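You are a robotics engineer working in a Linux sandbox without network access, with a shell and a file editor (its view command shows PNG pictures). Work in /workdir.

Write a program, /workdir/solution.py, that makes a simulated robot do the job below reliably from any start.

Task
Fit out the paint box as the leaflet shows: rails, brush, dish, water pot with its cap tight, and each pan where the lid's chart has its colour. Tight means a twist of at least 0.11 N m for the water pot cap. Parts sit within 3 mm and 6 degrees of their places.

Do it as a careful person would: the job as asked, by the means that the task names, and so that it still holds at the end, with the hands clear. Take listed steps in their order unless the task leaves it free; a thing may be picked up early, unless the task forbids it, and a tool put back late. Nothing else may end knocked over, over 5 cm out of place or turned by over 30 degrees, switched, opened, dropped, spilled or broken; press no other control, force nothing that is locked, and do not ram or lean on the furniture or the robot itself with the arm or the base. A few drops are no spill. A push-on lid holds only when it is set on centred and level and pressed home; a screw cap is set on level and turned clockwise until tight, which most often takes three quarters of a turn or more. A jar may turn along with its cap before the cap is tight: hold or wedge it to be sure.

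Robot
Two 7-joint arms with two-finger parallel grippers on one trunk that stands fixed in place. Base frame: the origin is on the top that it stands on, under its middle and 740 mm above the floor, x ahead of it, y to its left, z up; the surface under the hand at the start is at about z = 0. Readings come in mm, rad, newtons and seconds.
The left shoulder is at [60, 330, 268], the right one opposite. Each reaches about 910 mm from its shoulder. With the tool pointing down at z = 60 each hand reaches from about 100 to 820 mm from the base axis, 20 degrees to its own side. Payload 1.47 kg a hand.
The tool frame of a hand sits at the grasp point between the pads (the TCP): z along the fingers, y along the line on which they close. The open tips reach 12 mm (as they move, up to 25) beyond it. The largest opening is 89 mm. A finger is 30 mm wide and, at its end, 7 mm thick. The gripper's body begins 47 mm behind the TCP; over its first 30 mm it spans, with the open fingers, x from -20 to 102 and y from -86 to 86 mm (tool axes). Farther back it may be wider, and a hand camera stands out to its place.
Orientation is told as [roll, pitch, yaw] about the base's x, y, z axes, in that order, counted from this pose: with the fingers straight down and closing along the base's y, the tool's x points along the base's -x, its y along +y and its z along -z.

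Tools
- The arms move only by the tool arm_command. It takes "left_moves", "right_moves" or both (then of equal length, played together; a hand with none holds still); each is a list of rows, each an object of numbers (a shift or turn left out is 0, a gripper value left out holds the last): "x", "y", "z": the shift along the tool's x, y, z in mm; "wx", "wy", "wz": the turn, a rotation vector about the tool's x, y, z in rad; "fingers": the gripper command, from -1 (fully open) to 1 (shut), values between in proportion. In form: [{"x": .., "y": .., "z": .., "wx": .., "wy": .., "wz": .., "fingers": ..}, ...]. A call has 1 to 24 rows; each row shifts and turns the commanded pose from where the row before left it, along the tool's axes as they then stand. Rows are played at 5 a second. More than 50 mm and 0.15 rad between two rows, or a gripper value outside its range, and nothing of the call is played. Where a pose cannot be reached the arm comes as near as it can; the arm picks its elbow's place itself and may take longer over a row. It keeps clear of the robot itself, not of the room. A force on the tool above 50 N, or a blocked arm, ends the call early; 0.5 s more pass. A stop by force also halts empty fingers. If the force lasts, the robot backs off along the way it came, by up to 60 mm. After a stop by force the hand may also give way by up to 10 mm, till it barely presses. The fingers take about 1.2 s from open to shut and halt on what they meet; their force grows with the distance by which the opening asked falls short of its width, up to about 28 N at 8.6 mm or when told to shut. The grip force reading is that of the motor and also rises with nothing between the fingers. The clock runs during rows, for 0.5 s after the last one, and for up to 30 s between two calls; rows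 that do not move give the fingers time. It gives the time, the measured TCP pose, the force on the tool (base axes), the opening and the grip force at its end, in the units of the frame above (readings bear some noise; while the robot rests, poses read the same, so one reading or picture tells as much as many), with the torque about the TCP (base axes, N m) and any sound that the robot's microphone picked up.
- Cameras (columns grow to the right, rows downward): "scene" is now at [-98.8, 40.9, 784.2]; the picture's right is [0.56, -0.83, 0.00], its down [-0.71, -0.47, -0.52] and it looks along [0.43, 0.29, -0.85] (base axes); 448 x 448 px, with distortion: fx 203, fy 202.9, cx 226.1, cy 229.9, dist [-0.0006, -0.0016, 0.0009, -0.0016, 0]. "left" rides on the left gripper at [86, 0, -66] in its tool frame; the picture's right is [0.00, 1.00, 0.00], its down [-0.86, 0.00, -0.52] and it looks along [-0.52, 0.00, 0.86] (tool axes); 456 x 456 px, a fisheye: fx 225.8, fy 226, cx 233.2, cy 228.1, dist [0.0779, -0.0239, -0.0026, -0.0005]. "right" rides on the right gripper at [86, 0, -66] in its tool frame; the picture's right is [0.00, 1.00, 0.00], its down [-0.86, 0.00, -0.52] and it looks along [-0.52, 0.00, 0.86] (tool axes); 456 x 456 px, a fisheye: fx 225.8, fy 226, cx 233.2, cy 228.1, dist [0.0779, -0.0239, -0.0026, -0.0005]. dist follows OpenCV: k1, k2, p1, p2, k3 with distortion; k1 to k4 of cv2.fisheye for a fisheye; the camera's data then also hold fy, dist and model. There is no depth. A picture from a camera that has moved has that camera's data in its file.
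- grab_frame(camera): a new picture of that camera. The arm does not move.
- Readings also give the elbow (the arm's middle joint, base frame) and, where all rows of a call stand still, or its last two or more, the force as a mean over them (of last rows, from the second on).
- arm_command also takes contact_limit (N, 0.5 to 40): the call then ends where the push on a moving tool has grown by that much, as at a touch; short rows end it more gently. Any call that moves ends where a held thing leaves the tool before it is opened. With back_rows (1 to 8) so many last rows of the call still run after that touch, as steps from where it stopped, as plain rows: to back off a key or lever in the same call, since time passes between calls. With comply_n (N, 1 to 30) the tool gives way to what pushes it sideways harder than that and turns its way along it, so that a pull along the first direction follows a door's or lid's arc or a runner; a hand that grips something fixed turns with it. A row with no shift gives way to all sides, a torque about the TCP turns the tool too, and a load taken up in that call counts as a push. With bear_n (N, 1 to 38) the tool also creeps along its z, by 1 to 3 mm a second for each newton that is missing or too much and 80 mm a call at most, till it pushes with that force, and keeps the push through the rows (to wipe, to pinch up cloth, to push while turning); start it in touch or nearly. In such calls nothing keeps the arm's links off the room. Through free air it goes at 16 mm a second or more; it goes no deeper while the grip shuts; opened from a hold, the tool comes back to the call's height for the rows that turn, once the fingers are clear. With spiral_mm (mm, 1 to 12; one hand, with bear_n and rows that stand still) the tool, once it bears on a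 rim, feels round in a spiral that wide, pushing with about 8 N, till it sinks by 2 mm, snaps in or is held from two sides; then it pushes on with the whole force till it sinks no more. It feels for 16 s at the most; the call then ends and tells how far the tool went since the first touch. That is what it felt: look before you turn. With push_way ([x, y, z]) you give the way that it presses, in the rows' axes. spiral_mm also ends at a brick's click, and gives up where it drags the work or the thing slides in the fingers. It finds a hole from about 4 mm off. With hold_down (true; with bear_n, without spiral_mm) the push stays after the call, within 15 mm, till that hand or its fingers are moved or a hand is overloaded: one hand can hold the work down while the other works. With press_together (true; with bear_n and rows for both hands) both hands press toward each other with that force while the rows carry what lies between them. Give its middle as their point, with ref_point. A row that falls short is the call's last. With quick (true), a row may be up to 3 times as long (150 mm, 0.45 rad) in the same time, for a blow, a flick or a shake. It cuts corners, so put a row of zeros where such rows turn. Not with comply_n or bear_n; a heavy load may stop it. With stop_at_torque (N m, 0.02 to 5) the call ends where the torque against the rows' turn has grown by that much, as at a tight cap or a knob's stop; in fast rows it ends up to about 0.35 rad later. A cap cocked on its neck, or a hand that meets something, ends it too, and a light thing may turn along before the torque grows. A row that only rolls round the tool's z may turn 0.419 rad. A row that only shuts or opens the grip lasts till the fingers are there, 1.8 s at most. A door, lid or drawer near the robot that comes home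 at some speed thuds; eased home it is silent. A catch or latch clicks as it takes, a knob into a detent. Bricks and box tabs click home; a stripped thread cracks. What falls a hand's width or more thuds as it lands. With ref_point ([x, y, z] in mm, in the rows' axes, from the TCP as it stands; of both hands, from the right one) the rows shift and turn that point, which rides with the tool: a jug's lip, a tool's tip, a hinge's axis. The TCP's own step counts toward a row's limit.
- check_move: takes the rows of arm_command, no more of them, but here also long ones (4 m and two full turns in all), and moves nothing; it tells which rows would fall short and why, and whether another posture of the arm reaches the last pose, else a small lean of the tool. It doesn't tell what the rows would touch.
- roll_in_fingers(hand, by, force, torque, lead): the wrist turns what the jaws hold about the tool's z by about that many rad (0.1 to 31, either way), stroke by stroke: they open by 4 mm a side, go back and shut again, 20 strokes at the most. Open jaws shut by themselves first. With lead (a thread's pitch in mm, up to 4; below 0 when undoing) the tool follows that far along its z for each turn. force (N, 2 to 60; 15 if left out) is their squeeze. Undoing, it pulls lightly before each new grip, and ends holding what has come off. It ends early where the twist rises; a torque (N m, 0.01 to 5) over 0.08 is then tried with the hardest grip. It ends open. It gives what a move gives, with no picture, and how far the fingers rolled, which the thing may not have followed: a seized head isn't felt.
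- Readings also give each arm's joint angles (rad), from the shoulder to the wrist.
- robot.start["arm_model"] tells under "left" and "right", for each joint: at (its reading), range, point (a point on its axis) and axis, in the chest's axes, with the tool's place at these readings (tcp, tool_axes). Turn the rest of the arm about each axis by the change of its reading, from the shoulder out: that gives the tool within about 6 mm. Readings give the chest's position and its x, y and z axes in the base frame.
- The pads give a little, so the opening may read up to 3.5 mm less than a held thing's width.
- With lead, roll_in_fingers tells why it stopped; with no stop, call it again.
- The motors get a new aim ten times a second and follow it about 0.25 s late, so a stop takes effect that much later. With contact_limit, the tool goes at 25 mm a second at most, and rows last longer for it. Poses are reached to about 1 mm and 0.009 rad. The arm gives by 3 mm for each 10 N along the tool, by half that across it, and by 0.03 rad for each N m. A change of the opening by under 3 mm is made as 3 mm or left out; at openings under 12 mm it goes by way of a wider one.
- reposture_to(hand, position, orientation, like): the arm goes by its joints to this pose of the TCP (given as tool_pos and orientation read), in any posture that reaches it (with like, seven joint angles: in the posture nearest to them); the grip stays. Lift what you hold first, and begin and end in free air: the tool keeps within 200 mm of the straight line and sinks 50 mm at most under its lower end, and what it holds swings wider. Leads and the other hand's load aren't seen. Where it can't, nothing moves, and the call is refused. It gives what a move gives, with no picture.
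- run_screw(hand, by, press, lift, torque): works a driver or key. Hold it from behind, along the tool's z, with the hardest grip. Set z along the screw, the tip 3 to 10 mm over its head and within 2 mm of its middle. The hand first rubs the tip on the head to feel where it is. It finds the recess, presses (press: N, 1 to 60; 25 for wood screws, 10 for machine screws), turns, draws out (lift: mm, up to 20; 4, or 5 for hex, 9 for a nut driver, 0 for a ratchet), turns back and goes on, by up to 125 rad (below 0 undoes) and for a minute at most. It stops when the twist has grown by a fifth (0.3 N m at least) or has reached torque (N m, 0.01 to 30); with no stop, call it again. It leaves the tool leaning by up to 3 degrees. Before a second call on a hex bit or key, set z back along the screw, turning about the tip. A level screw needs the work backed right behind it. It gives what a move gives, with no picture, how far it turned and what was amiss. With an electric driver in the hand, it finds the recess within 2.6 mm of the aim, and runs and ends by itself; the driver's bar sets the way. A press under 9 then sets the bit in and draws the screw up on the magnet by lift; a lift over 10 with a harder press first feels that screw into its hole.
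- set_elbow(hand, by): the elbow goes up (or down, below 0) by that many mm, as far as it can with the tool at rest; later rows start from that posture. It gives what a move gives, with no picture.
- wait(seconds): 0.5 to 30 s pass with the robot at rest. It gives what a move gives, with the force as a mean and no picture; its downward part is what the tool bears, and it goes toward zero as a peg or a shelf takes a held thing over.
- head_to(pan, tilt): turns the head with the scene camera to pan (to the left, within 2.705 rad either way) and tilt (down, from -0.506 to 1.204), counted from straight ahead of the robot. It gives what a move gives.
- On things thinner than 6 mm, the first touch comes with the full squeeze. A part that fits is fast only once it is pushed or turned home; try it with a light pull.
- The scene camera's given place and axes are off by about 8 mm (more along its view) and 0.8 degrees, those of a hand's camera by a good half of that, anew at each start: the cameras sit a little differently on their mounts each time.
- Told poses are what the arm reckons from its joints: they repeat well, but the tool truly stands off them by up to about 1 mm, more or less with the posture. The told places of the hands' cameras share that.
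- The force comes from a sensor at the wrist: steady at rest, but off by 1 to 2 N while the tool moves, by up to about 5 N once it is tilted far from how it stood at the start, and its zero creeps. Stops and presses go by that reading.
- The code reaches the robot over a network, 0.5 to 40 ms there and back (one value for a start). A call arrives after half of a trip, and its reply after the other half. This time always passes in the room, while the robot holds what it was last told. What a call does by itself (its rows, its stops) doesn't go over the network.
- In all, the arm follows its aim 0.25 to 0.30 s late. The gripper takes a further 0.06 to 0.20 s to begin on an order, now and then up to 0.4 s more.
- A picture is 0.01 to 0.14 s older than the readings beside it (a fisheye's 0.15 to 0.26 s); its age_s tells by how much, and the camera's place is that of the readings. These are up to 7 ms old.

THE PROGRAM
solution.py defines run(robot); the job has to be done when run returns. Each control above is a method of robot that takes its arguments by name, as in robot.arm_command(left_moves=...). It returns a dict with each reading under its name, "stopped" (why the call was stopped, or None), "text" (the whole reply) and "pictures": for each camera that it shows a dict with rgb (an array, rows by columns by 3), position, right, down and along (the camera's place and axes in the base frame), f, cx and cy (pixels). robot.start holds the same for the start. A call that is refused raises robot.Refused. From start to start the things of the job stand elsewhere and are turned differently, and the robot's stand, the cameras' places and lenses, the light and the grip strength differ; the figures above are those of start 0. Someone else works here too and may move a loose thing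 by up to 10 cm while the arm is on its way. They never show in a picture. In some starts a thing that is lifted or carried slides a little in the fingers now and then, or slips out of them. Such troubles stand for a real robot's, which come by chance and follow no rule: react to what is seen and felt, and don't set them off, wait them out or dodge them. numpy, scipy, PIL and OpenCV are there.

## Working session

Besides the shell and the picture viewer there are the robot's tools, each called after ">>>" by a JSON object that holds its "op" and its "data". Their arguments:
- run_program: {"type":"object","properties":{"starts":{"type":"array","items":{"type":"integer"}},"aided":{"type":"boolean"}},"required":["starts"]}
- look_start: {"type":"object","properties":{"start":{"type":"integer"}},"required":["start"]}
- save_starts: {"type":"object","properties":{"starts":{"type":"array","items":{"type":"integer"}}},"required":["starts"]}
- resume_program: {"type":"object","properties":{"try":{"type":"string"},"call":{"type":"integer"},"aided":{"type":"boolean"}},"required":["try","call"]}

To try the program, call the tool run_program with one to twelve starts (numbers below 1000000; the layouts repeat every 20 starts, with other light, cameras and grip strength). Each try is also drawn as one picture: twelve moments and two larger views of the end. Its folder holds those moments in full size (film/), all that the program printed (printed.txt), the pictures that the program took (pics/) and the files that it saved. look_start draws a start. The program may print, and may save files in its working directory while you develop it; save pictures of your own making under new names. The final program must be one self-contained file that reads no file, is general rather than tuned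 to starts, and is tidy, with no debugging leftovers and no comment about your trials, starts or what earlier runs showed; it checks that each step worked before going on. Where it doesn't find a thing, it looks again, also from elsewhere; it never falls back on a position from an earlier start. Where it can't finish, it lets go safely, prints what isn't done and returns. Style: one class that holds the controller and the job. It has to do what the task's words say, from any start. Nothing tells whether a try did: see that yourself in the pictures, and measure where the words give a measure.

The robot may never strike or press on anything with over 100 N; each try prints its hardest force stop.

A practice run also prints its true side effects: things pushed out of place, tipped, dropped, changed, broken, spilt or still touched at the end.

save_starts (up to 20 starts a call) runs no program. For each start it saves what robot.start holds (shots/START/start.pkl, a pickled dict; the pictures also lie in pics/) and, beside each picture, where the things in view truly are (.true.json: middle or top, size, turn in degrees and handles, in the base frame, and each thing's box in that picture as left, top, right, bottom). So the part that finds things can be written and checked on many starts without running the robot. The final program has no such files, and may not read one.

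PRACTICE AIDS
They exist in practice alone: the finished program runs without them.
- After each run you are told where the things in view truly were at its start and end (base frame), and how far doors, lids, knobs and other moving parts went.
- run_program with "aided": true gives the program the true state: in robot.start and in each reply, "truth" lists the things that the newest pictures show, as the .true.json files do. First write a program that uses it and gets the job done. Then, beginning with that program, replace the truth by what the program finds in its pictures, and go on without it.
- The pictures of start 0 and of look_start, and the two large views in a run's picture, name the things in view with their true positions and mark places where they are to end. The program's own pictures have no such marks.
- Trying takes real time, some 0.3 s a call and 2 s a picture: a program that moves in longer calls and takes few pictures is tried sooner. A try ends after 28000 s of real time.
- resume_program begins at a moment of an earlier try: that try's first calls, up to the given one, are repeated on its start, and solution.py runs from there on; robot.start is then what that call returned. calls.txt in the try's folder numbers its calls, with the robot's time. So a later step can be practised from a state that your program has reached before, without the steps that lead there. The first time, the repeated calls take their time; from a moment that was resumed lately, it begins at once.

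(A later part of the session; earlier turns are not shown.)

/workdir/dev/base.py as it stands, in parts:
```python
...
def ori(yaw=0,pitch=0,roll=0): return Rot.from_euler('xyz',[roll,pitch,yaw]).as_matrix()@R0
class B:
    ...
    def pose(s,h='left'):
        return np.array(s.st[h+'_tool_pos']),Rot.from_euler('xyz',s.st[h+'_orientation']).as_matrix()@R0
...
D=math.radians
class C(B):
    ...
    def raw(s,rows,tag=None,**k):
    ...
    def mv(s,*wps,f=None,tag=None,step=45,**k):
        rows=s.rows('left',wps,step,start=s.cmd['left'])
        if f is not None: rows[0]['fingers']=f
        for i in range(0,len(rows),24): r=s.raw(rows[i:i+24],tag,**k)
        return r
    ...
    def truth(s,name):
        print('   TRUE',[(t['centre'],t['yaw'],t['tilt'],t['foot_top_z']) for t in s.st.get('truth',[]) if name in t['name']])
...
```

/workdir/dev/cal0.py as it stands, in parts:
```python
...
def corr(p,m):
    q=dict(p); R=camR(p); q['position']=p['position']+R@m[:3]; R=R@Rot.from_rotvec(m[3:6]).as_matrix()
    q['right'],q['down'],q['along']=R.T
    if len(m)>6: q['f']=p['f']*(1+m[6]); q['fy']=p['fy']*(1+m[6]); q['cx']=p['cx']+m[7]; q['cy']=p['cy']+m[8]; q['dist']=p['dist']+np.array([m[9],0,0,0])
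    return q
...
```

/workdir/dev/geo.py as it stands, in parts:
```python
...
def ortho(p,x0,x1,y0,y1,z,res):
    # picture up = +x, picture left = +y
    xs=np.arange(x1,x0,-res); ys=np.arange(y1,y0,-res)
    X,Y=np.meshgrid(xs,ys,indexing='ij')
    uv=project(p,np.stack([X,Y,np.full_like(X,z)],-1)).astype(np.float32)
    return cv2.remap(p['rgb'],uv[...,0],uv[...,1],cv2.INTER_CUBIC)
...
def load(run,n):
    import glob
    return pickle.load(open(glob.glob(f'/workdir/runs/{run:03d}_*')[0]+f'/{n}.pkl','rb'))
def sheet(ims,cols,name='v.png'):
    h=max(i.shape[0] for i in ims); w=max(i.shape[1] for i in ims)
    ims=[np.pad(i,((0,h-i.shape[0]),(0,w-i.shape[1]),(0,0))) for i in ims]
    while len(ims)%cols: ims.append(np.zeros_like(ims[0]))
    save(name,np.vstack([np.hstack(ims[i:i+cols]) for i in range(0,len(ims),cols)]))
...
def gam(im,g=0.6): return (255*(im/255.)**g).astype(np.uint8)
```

View /workdir/pics/v.png

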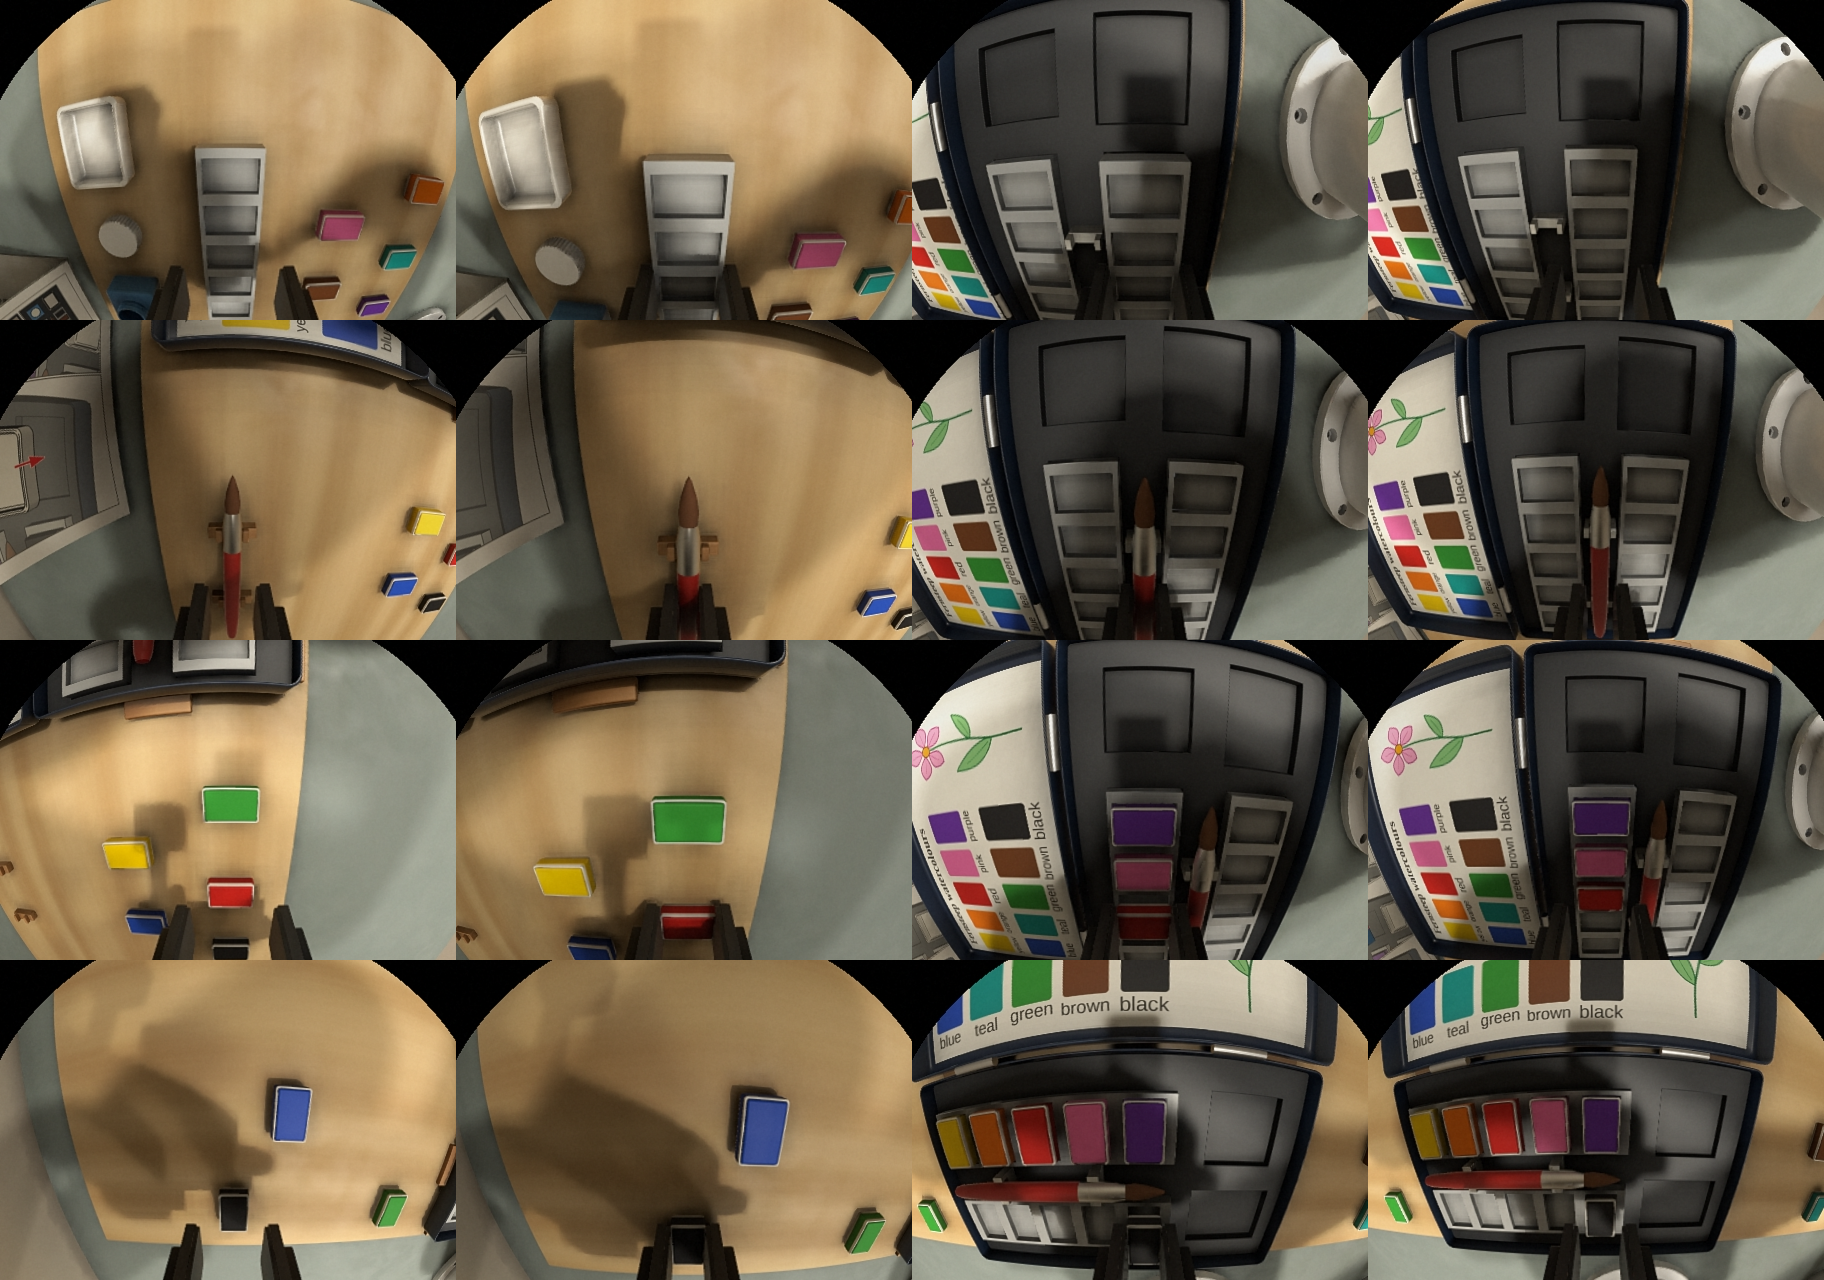

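View /workdir/pics/v2.png

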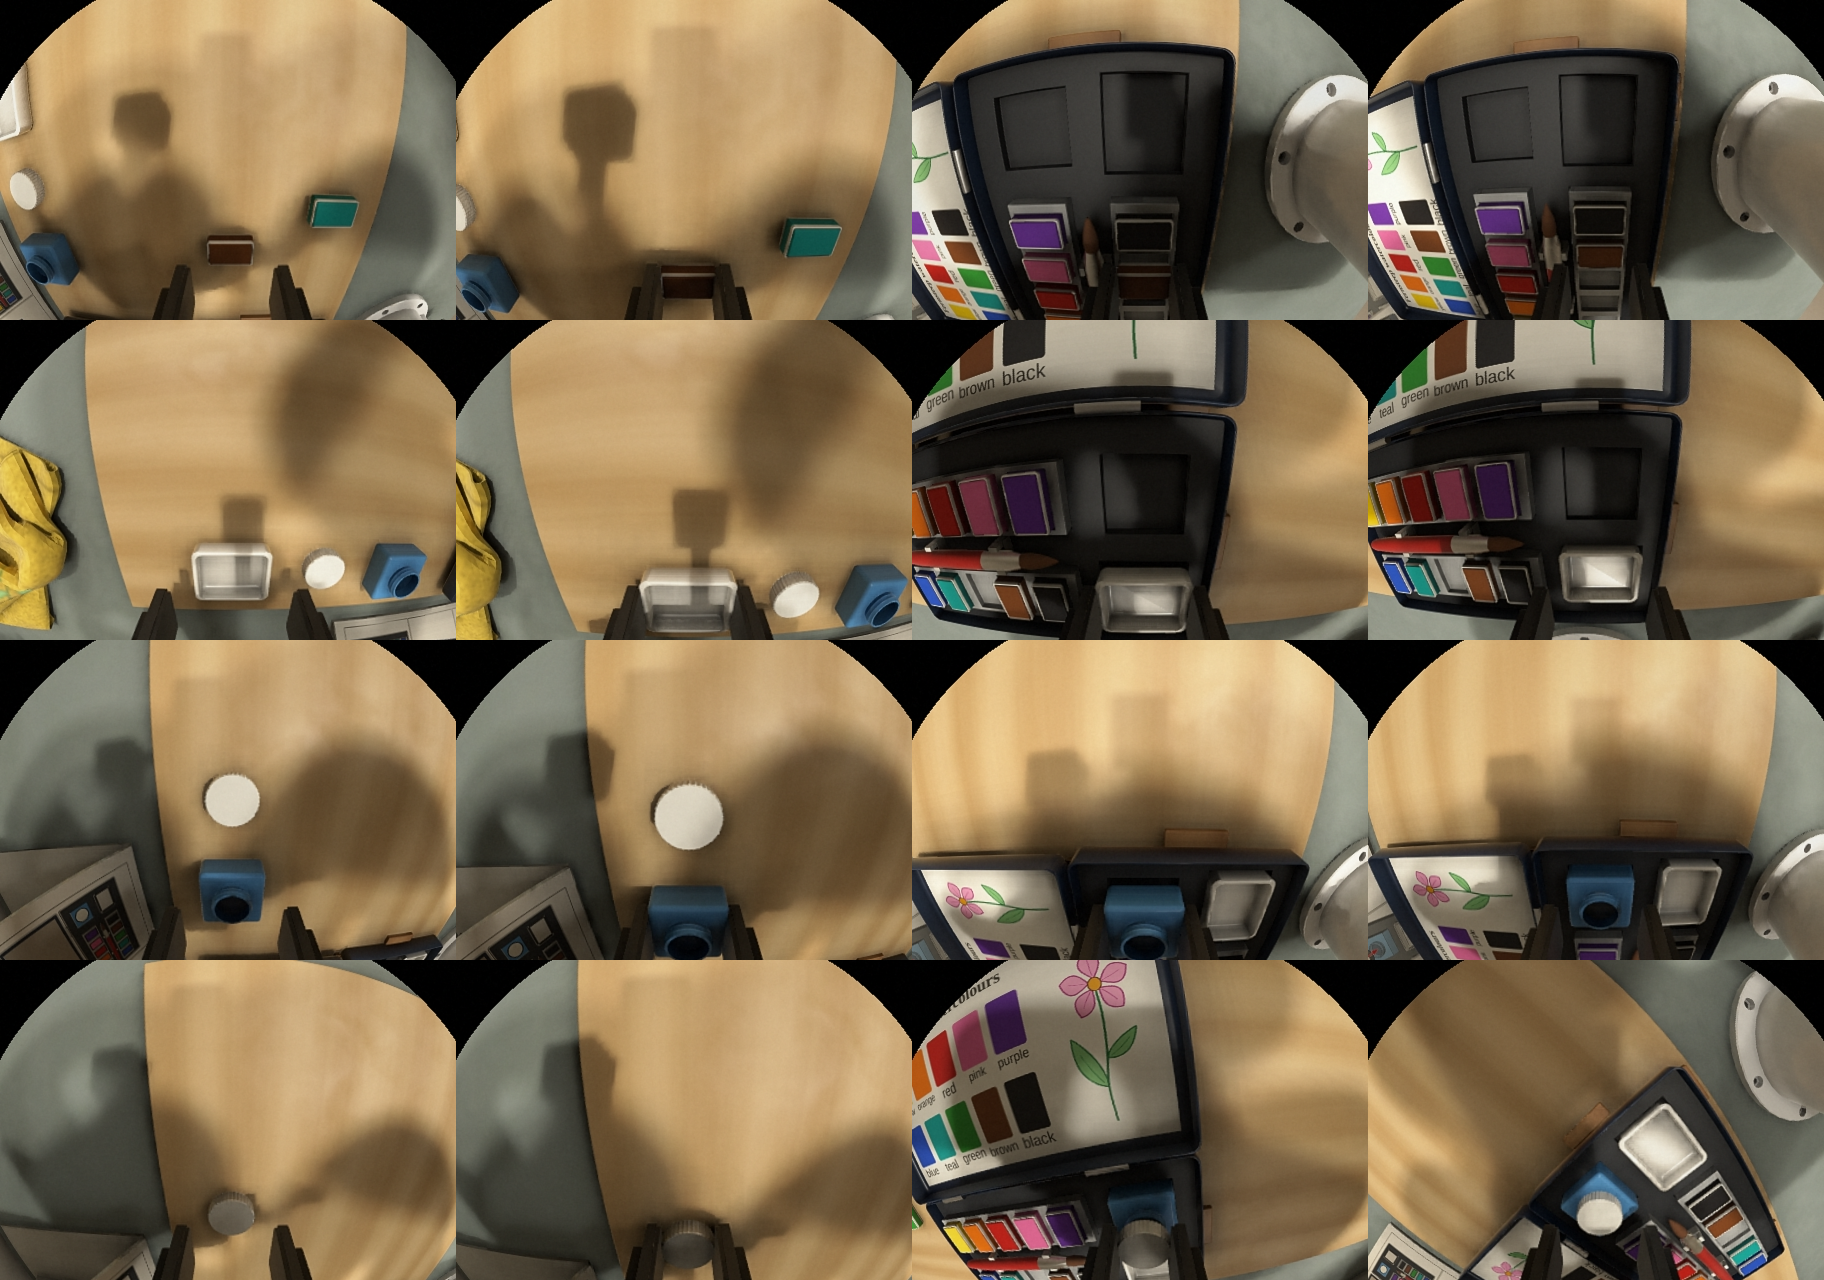

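```bash
cd /workdir/dev; cat > /tmp/a.py <<'EOF'
from cal0 import *
m=np.load('/tmp/m0b.npy'); print(m)
def oz(n,x,y,z,a,b,res=.125,run=13):
    p=corr(load(run,n),m); im=gam(ortho(p,x-a,x+a,y-b,y+b,z,res),.7).copy()
    for k in range(-int(a//5),int(a//5)+1):
        for l in range(-int(b//5),int(b//5)+1):
            cv2.circle(im,(int((b+5*l)/res),int((a+5*k)/res)),2 if k%2==0 and l%2==0 else 1,(0,255,0) if k or l else (255,0,255),-1)
    return im
sheet([oz('rail150_hover',405,75,24,28,28),oz('dish_hover',405,75,24,28,28),oz('water_hover',405,200,30,28,28),oz('water_hover',405,200,38,28,28),
 oz('water_grip',405,140,19,28,28),oz('cap_hover',405,140,19,28,28),oz('red_grip',190,560,21,28,28),oz('rail150_hover',328,100,23,28,28)],4)
sheet([oz('brush_hover',400,630,22.7,20,75,.1),oz('dish_near',228,423.5,33,20,75,.1),oz('black_after',228,423.5,33,20,75,.1)],1,'v2.png')
EOF
PYTHONPATH=. python3 /tmp/a.py; head -c 1500 ../runs/013_start0/calls.txt; ls ../runs/013_start0/pics | head -5; cat ../runs/013_start0/pics/$(ls ../runs/013_start0/pics | grep left.json | sed -n 3p)
```

```text
1 2.8 s arm_command
2 6.0 s arm_command
3 6.0 s grab_frame
4 8.9 s reposture_to
5 12.5 s reposture_to
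6 14.9 s reposture_to
7 17.5 s reposture_to
8 17.5 s grab_frame
9 20.8 s arm_command
10 20.8 s grab_frame
11 22.6 s arm_command
12 22.6 s grab_frame
13 25.5 s arm_command
14 25.5 s grab_frame
15 28.9 s arm_command
16 28.9 s grab_frame
17 31.9 s arm_command
18 31.9 s grab_frame
19 34.6 s arm_command
20 34.6 s grab_frame
21 36.0 s arm_command
22 36.0 s grab_frame
23 36.8 s arm_command
24 38.2 s arm_command
25 39.7 s arm_command
26 39.8 s grab_frame
27 40.8 s arm_command
28 42.1 s arm_command
29 42.1 s grab_frame
30 43.3 s arm_command
31 45.2 s arm_command
32 46.8 s arm_command
33 46.9 s grab_frame
34 48.6 s arm_command
35 48.7 s grab_frame
36 50.6 s arm_command
37 51.8 s arm_command
38 53.2 s arm_command
39 54.2 s arm_command
40 54.2 s grab_frame
41 55.0 s arm_command
42 56.5 s arm_command
43 57.5 s reposture_to
44 59.3 s arm_command
45 59.3 s grab_frame
46 60.4 s arm_command
47 61.8 s arm_command
48 61.8 s grab_frame
49 62.8 s arm_command
50 64.3 s arm_command
51 66.3 s arm_command
52 66.3 s grab_frame
53 67.3 s arm_command
54 67.3 s grab_frame
55 69.3 s arm_command
56 70.5 s arm_command
57 72.1 s arm_command
58 73.0 s arm_command
59 73.1 s grab_frame
60 73.9 s arm_command
61 75.4 s arm_command
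62 76.4 s reposture_to
63 78.2 s arm_command
64 78.2 s grab_frame
65 79.2 s arm_command
66 80.6 s arm_command
67 80.6 s grab_frame
68 81.5 s arm_command
69 83.7 s arm_command
70 85.3 s 000_left.json
000_left.png
000_right.json
000_right.png
000_scene.json
{"position": [304.9, 314.5, 326.4], "right": [-0.9843, -0.1767, -0.0053], "down": [-0.1544, 0.8445, 0.5127], "along": [-0.0861, 0.5055, -0.8585], "f": 225.8, "cx": 233.2, "cy": 228.1, "fy": 226.0, "dist": [0.0779, -0.0239, -0.0026, -0.0005], "model": "fisheye", "age_s": 0.222}Traceback (most recent call last):
  File "/tmp/a.py", line 1, in <module>
    from cal0 import *
  File "/workdir/dev/cal0.py", line 2, in <module>
    from geo import *
  File "/workdir/dev/geo.py", line 1, in <module>
    import numpy as np, cv2, json, pickle
ModuleNotFoundError: No module named 'cv2'
```

View /workdir/pics/v.png

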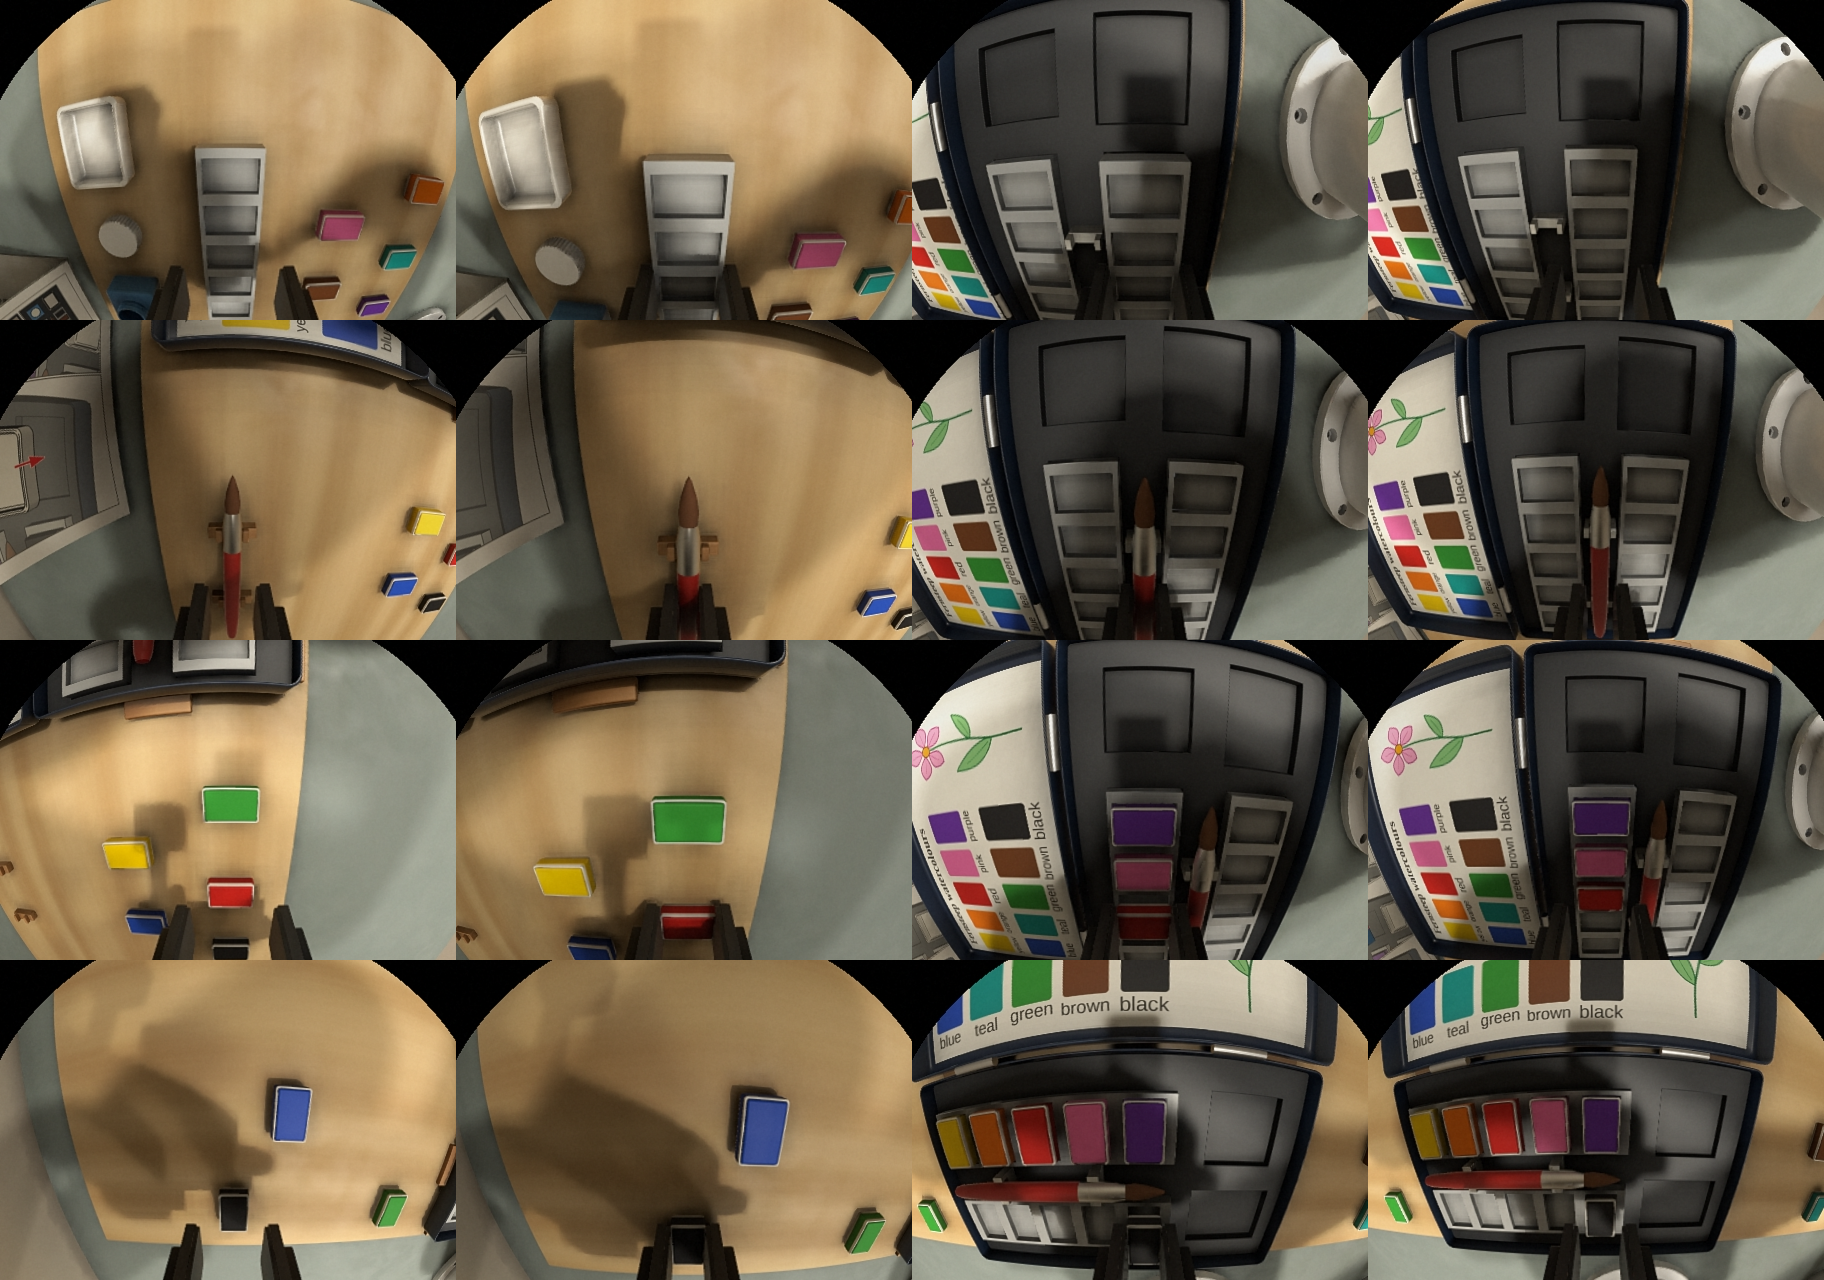

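View /workdir/pics/v2.png

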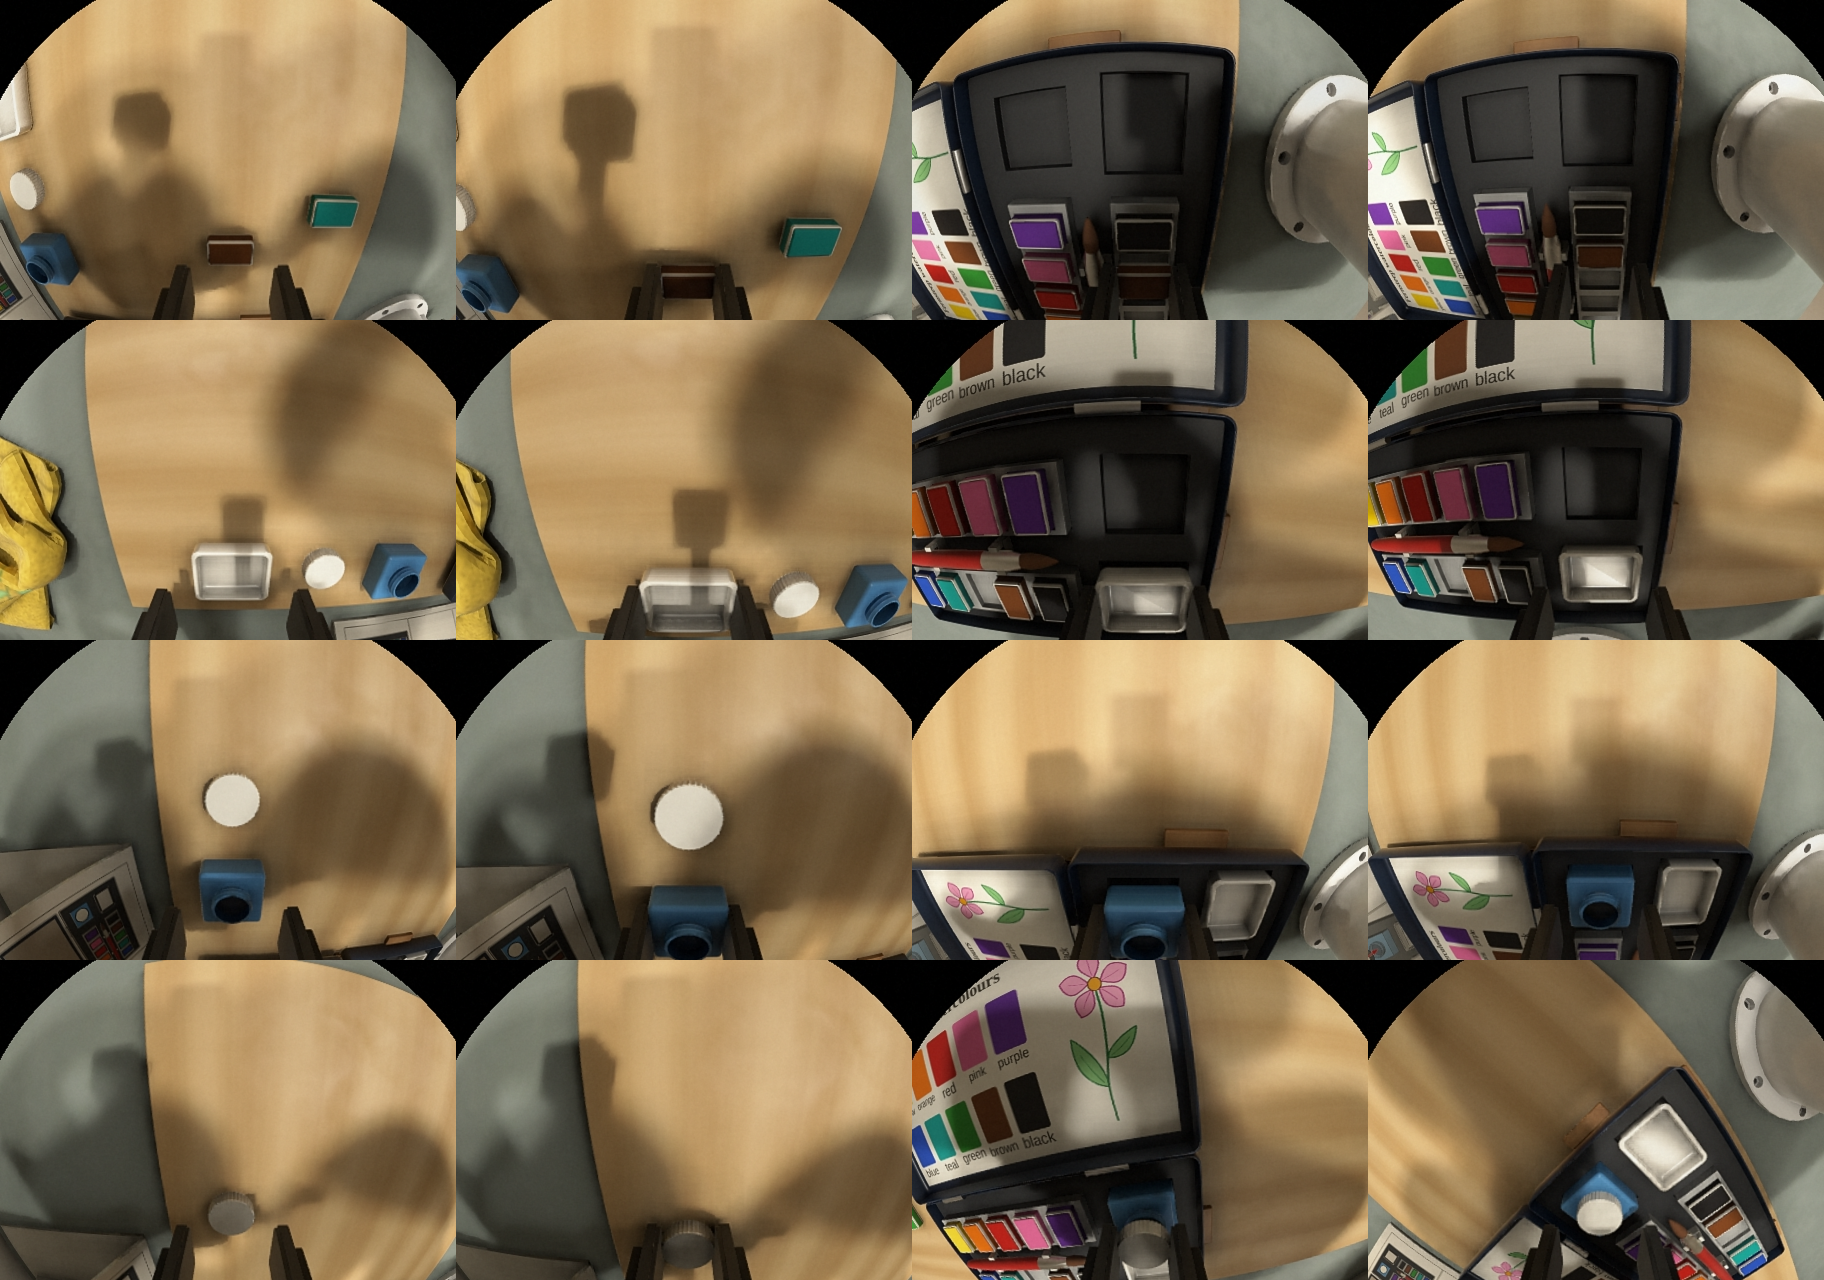

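```bash
cd /workdir/dev; rm ../pics/v.png ../pics/v2.png; python3 - < /tmp/a.py
```

```text
[-0.813 -3.78  -3.136  0.003 -0.001 -0.003 -0.007 -2.726 -1.774  0.002]
```

View /workdir/pics/v.png

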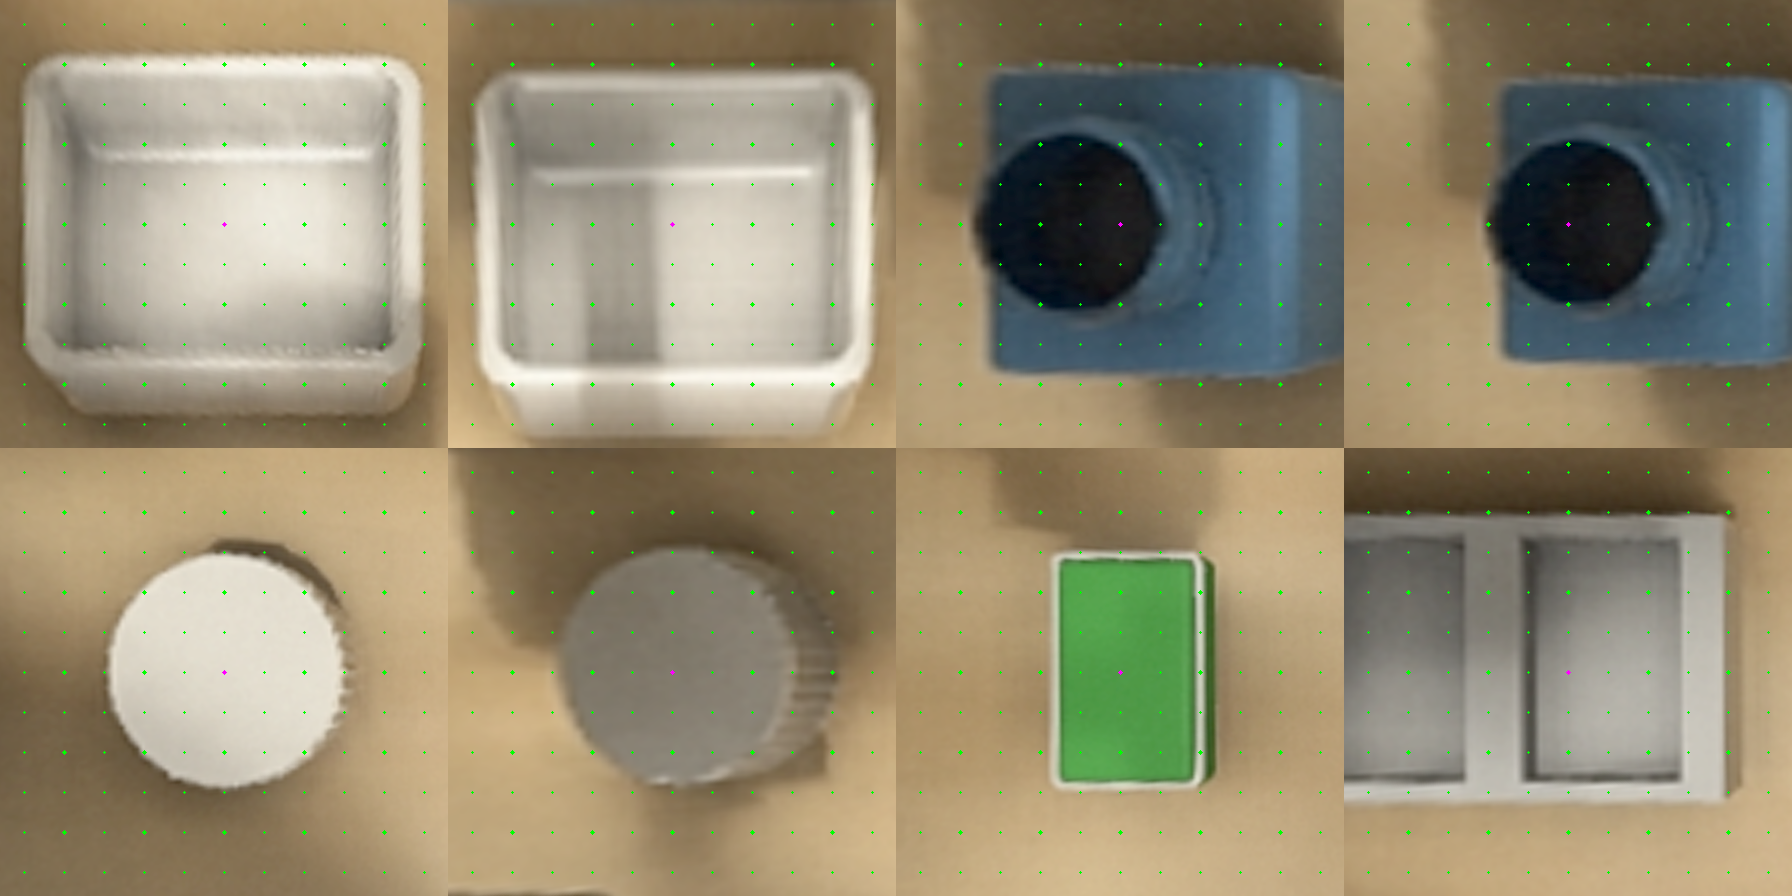

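View /workdir/pics/v2.png

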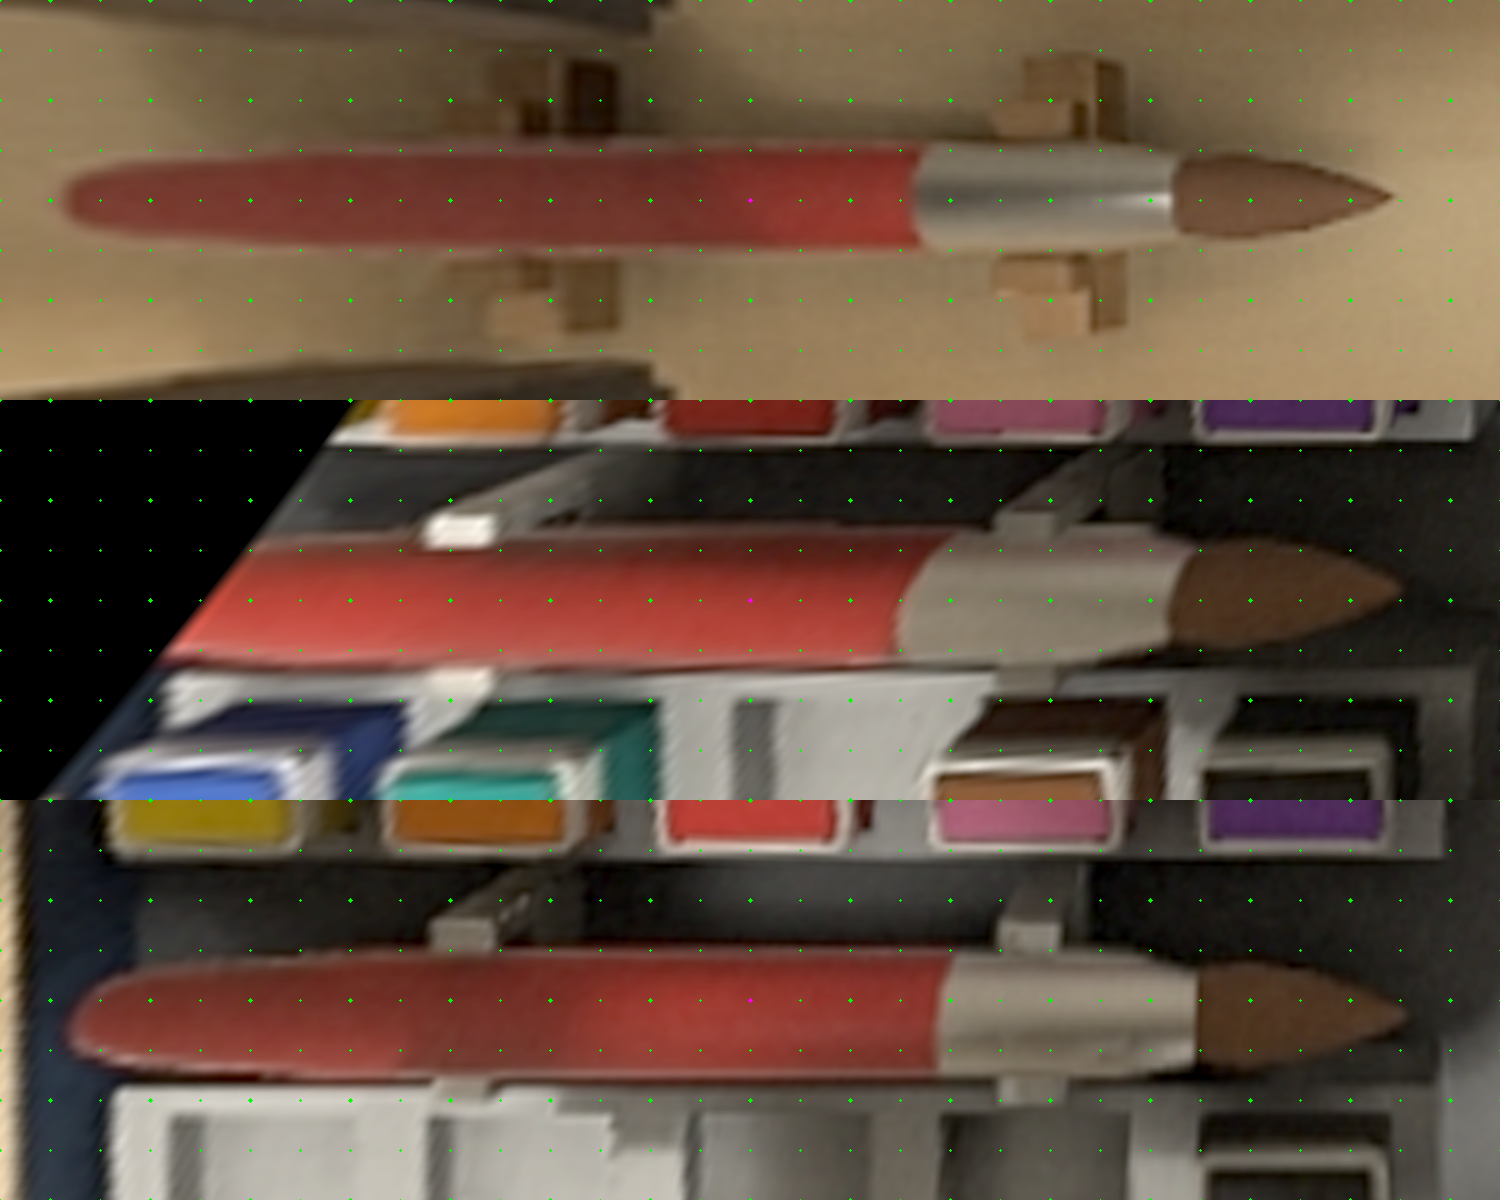

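```bash
cd /workdir; awk '$2>141 && $2<148' runs/013_start0/calls.txt; awk '$2>352' runs/013_start0/calls.txt | tr '\n' ';'; cat > solution.py <<'EOF'
import sys,time; sys.path.insert(0,'/workdir/dev')
from base import *
def run(robot):
    b=C(robot); Q=ori(D(90)); b.cmd['left']=(np.array([258,423.5,64.5]),Q)
    for off in [(1.5,0),(-1,-1.5)]:
        print('OFF',off); t=time.time()
        b.mv(([258+off[0],423.5+off[1],62],Q),tag='at')
        b.raw([{'z':1.5}]*7,'down',contact_limit=3)
        b.raw([{}]*2,'bear',bear_n=4)
        s=np.arange(0,60)*.5; r=np.sqrt(s*.7/np.pi); a=2*np.pi*r/.7; pts=np.c_[r*np.cos(a),r*np.sin(a)]; d=np.diff(pts,axis=0)
        for i in range(0,59,12):
            try: rr=b.raw([{'x':float(x),'y':float(y)} for x,y in d[i:i+12]],f'sp {r[min(i+12,59)]:.1f}',bear_n=4,contact_limit=5)
            except robot.Refused as e: print(e); rr=b.raw([{'x':float(x),'y':float(y)} for x,y in d[i:i+12]],f'sp {r[min(i+12,59)]:.1f}',bear_n=4)
            if b.pose()[0][2]<56: break
        b.raw([{}]*2,'still'); b.truth('red p'); print(time.time()-t)
        b.raw([{'z':-8}],'up'); b.cmd['left']=(b.pose()[0],Q)
    for off in [(1.5,0),(-1,-1.5),(2,2)]:
        print('OFF',off); t=time.time()
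        b.mv(([258+off[0],423.5+off[1],62],Q),tag='at')
        b.raw([{'z':1.5}]*7,'down',contact_limit=3)
        b.raw([{}]*3,'spiral',bear_n=8,spiral_mm=4)
        b.raw([{}]*2,'still'); b.truth('red p'); print(time.time()-t)
        b.raw([{'z':-8}],'up'); b.cmd['left']=b.pose()
EOF
```

```text
127 141.6 s arm_command
128 143.2 s arm_command
129 143.2 s grab_frame
130 144.2 s arm_command
131 144.2 s grab_frame
132 145.8 s arm_command
133 147.0 s arm_command
315 353.5 s arm_command;316 353.5 s grab_frame;317 354.5 s arm_command;318 354.5 s grab_frame;319 356.2 s arm_command;320 357.3 s arm_command;321 358.5 s arm_command;322 358.5 s grab_frame;323 359.9 s arm_command;324 361.3 s arm_command;325 362.7 s arm_command;326 364.0 s arm_command;327 365.4 s arm_command;328 366.8 s arm_command;329 403.7 s roll_in_fingers;330 404.6 s arm_command;331 404.6 s grab_frame;332 405.4 s arm_command;333 406.2 s arm_command;334 408.0 s arm_command;335 409.4 s reposture_to;336 410.7 s arm_command;337 410.8 s grab_frame;
```

>>> {"op": "resume_program", "data": {"try": "013_start0", "call": 130, "aided": true}}

```text
start 0: the program ran to its end; ended at 225 s after 31 calls; force stops 0; side effects: pan red is still touched; picture: runs/014_start0/film.png
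truly, at the start (base frame, mm): pan rail middle [328.0, 630.0, 16.0], turned -90.0 degrees; pan rail middle [328.0, 150.0, 16.0], turned -90.0 degrees; yellow paint pan middle [255.0, 590.0, 15.0], turned -90.0 degrees; orange paint pan middle [190.0, 100.0, 15.0], turned -90.0 degrees; red paint pan middle [190.0, 620.0, 15.0], turned -90.0 degrees; pink paint pan middle [255.0, 130.0, 15.0], turned -90.0 degrees; purple paint pan middle [190.0, 220.0, 15.0], turned -90.0 degrees; blue paint pan middle [255.0, 650.0, 15.0], turned -90.0 degrees; teal paint pan middle [190.0, 160.0, 15.0], turned -90.0 degrees; green paint pan middle [190.0, 560.0, 15.0], turned -90.0 degrees; brown paint pan middle [255.0, 190.0, 15.0], turned -90.0 degrees; black paint pan middle [190.0, 680.0, 15.0], turned -90.0 degrees; red travel brush middle [400.0, 630.0, 23.0], turned -90.0 degrees; square mixing dish middle [405.0, 75.0, 17.0], turned -90.0 degrees; square water pot middle [405.0, 200.0, 24.0], turned -90.0 degrees; water pot cap middle [405.0, 140.0, 14.0], turned -90.0 degrees
truly, at the end (base frame, mm): pan rail middle [259.0, 422.0, 20.0], turned -90.0 degrees; pan rail middle [199.0, 422.0, 20.0], turned -90.0 degrees; yellow paint pan middle [256.0, 588.0, 15.0], turned -90.0 degrees; orange paint pan middle [191.0, 98.0, 15.0], turned -90.0 degrees; red paint pan middle [261.0, 422.0, 37.0], turned -90.0 degrees; pink paint pan middle [260.0, 395.0, 29.0], turned -90.0 degrees; purple paint pan middle [259.0, 368.0, 29.0], turned -90.0 degrees; blue paint pan middle [257.0, 648.0, 15.0], turned -90.0 degrees; teal paint pan middle [191.0, 158.0, 15.0], turned -90.0 degrees; green paint pan middle [191.0, 558.0, 15.0], turned -90.0 degrees; brown paint pan middle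 [256.0, 188.0, 15.0], turned -90.0 degrees; black paint pan middle [192.0, 678.0, 15.0], turned -90.0 degrees; red travel brush middle [229.0, 422.0, 33.0], turned -90.0 degrees; square mixing dish middle [406.0, 73.0, 17.0], turned -90.0 degrees; square water pot middle [406.0, 198.0, 24.0], turned -90.0 degrees; water pot cap middle [406.0, 138.0, 14.0], turned -90.0 degrees
```

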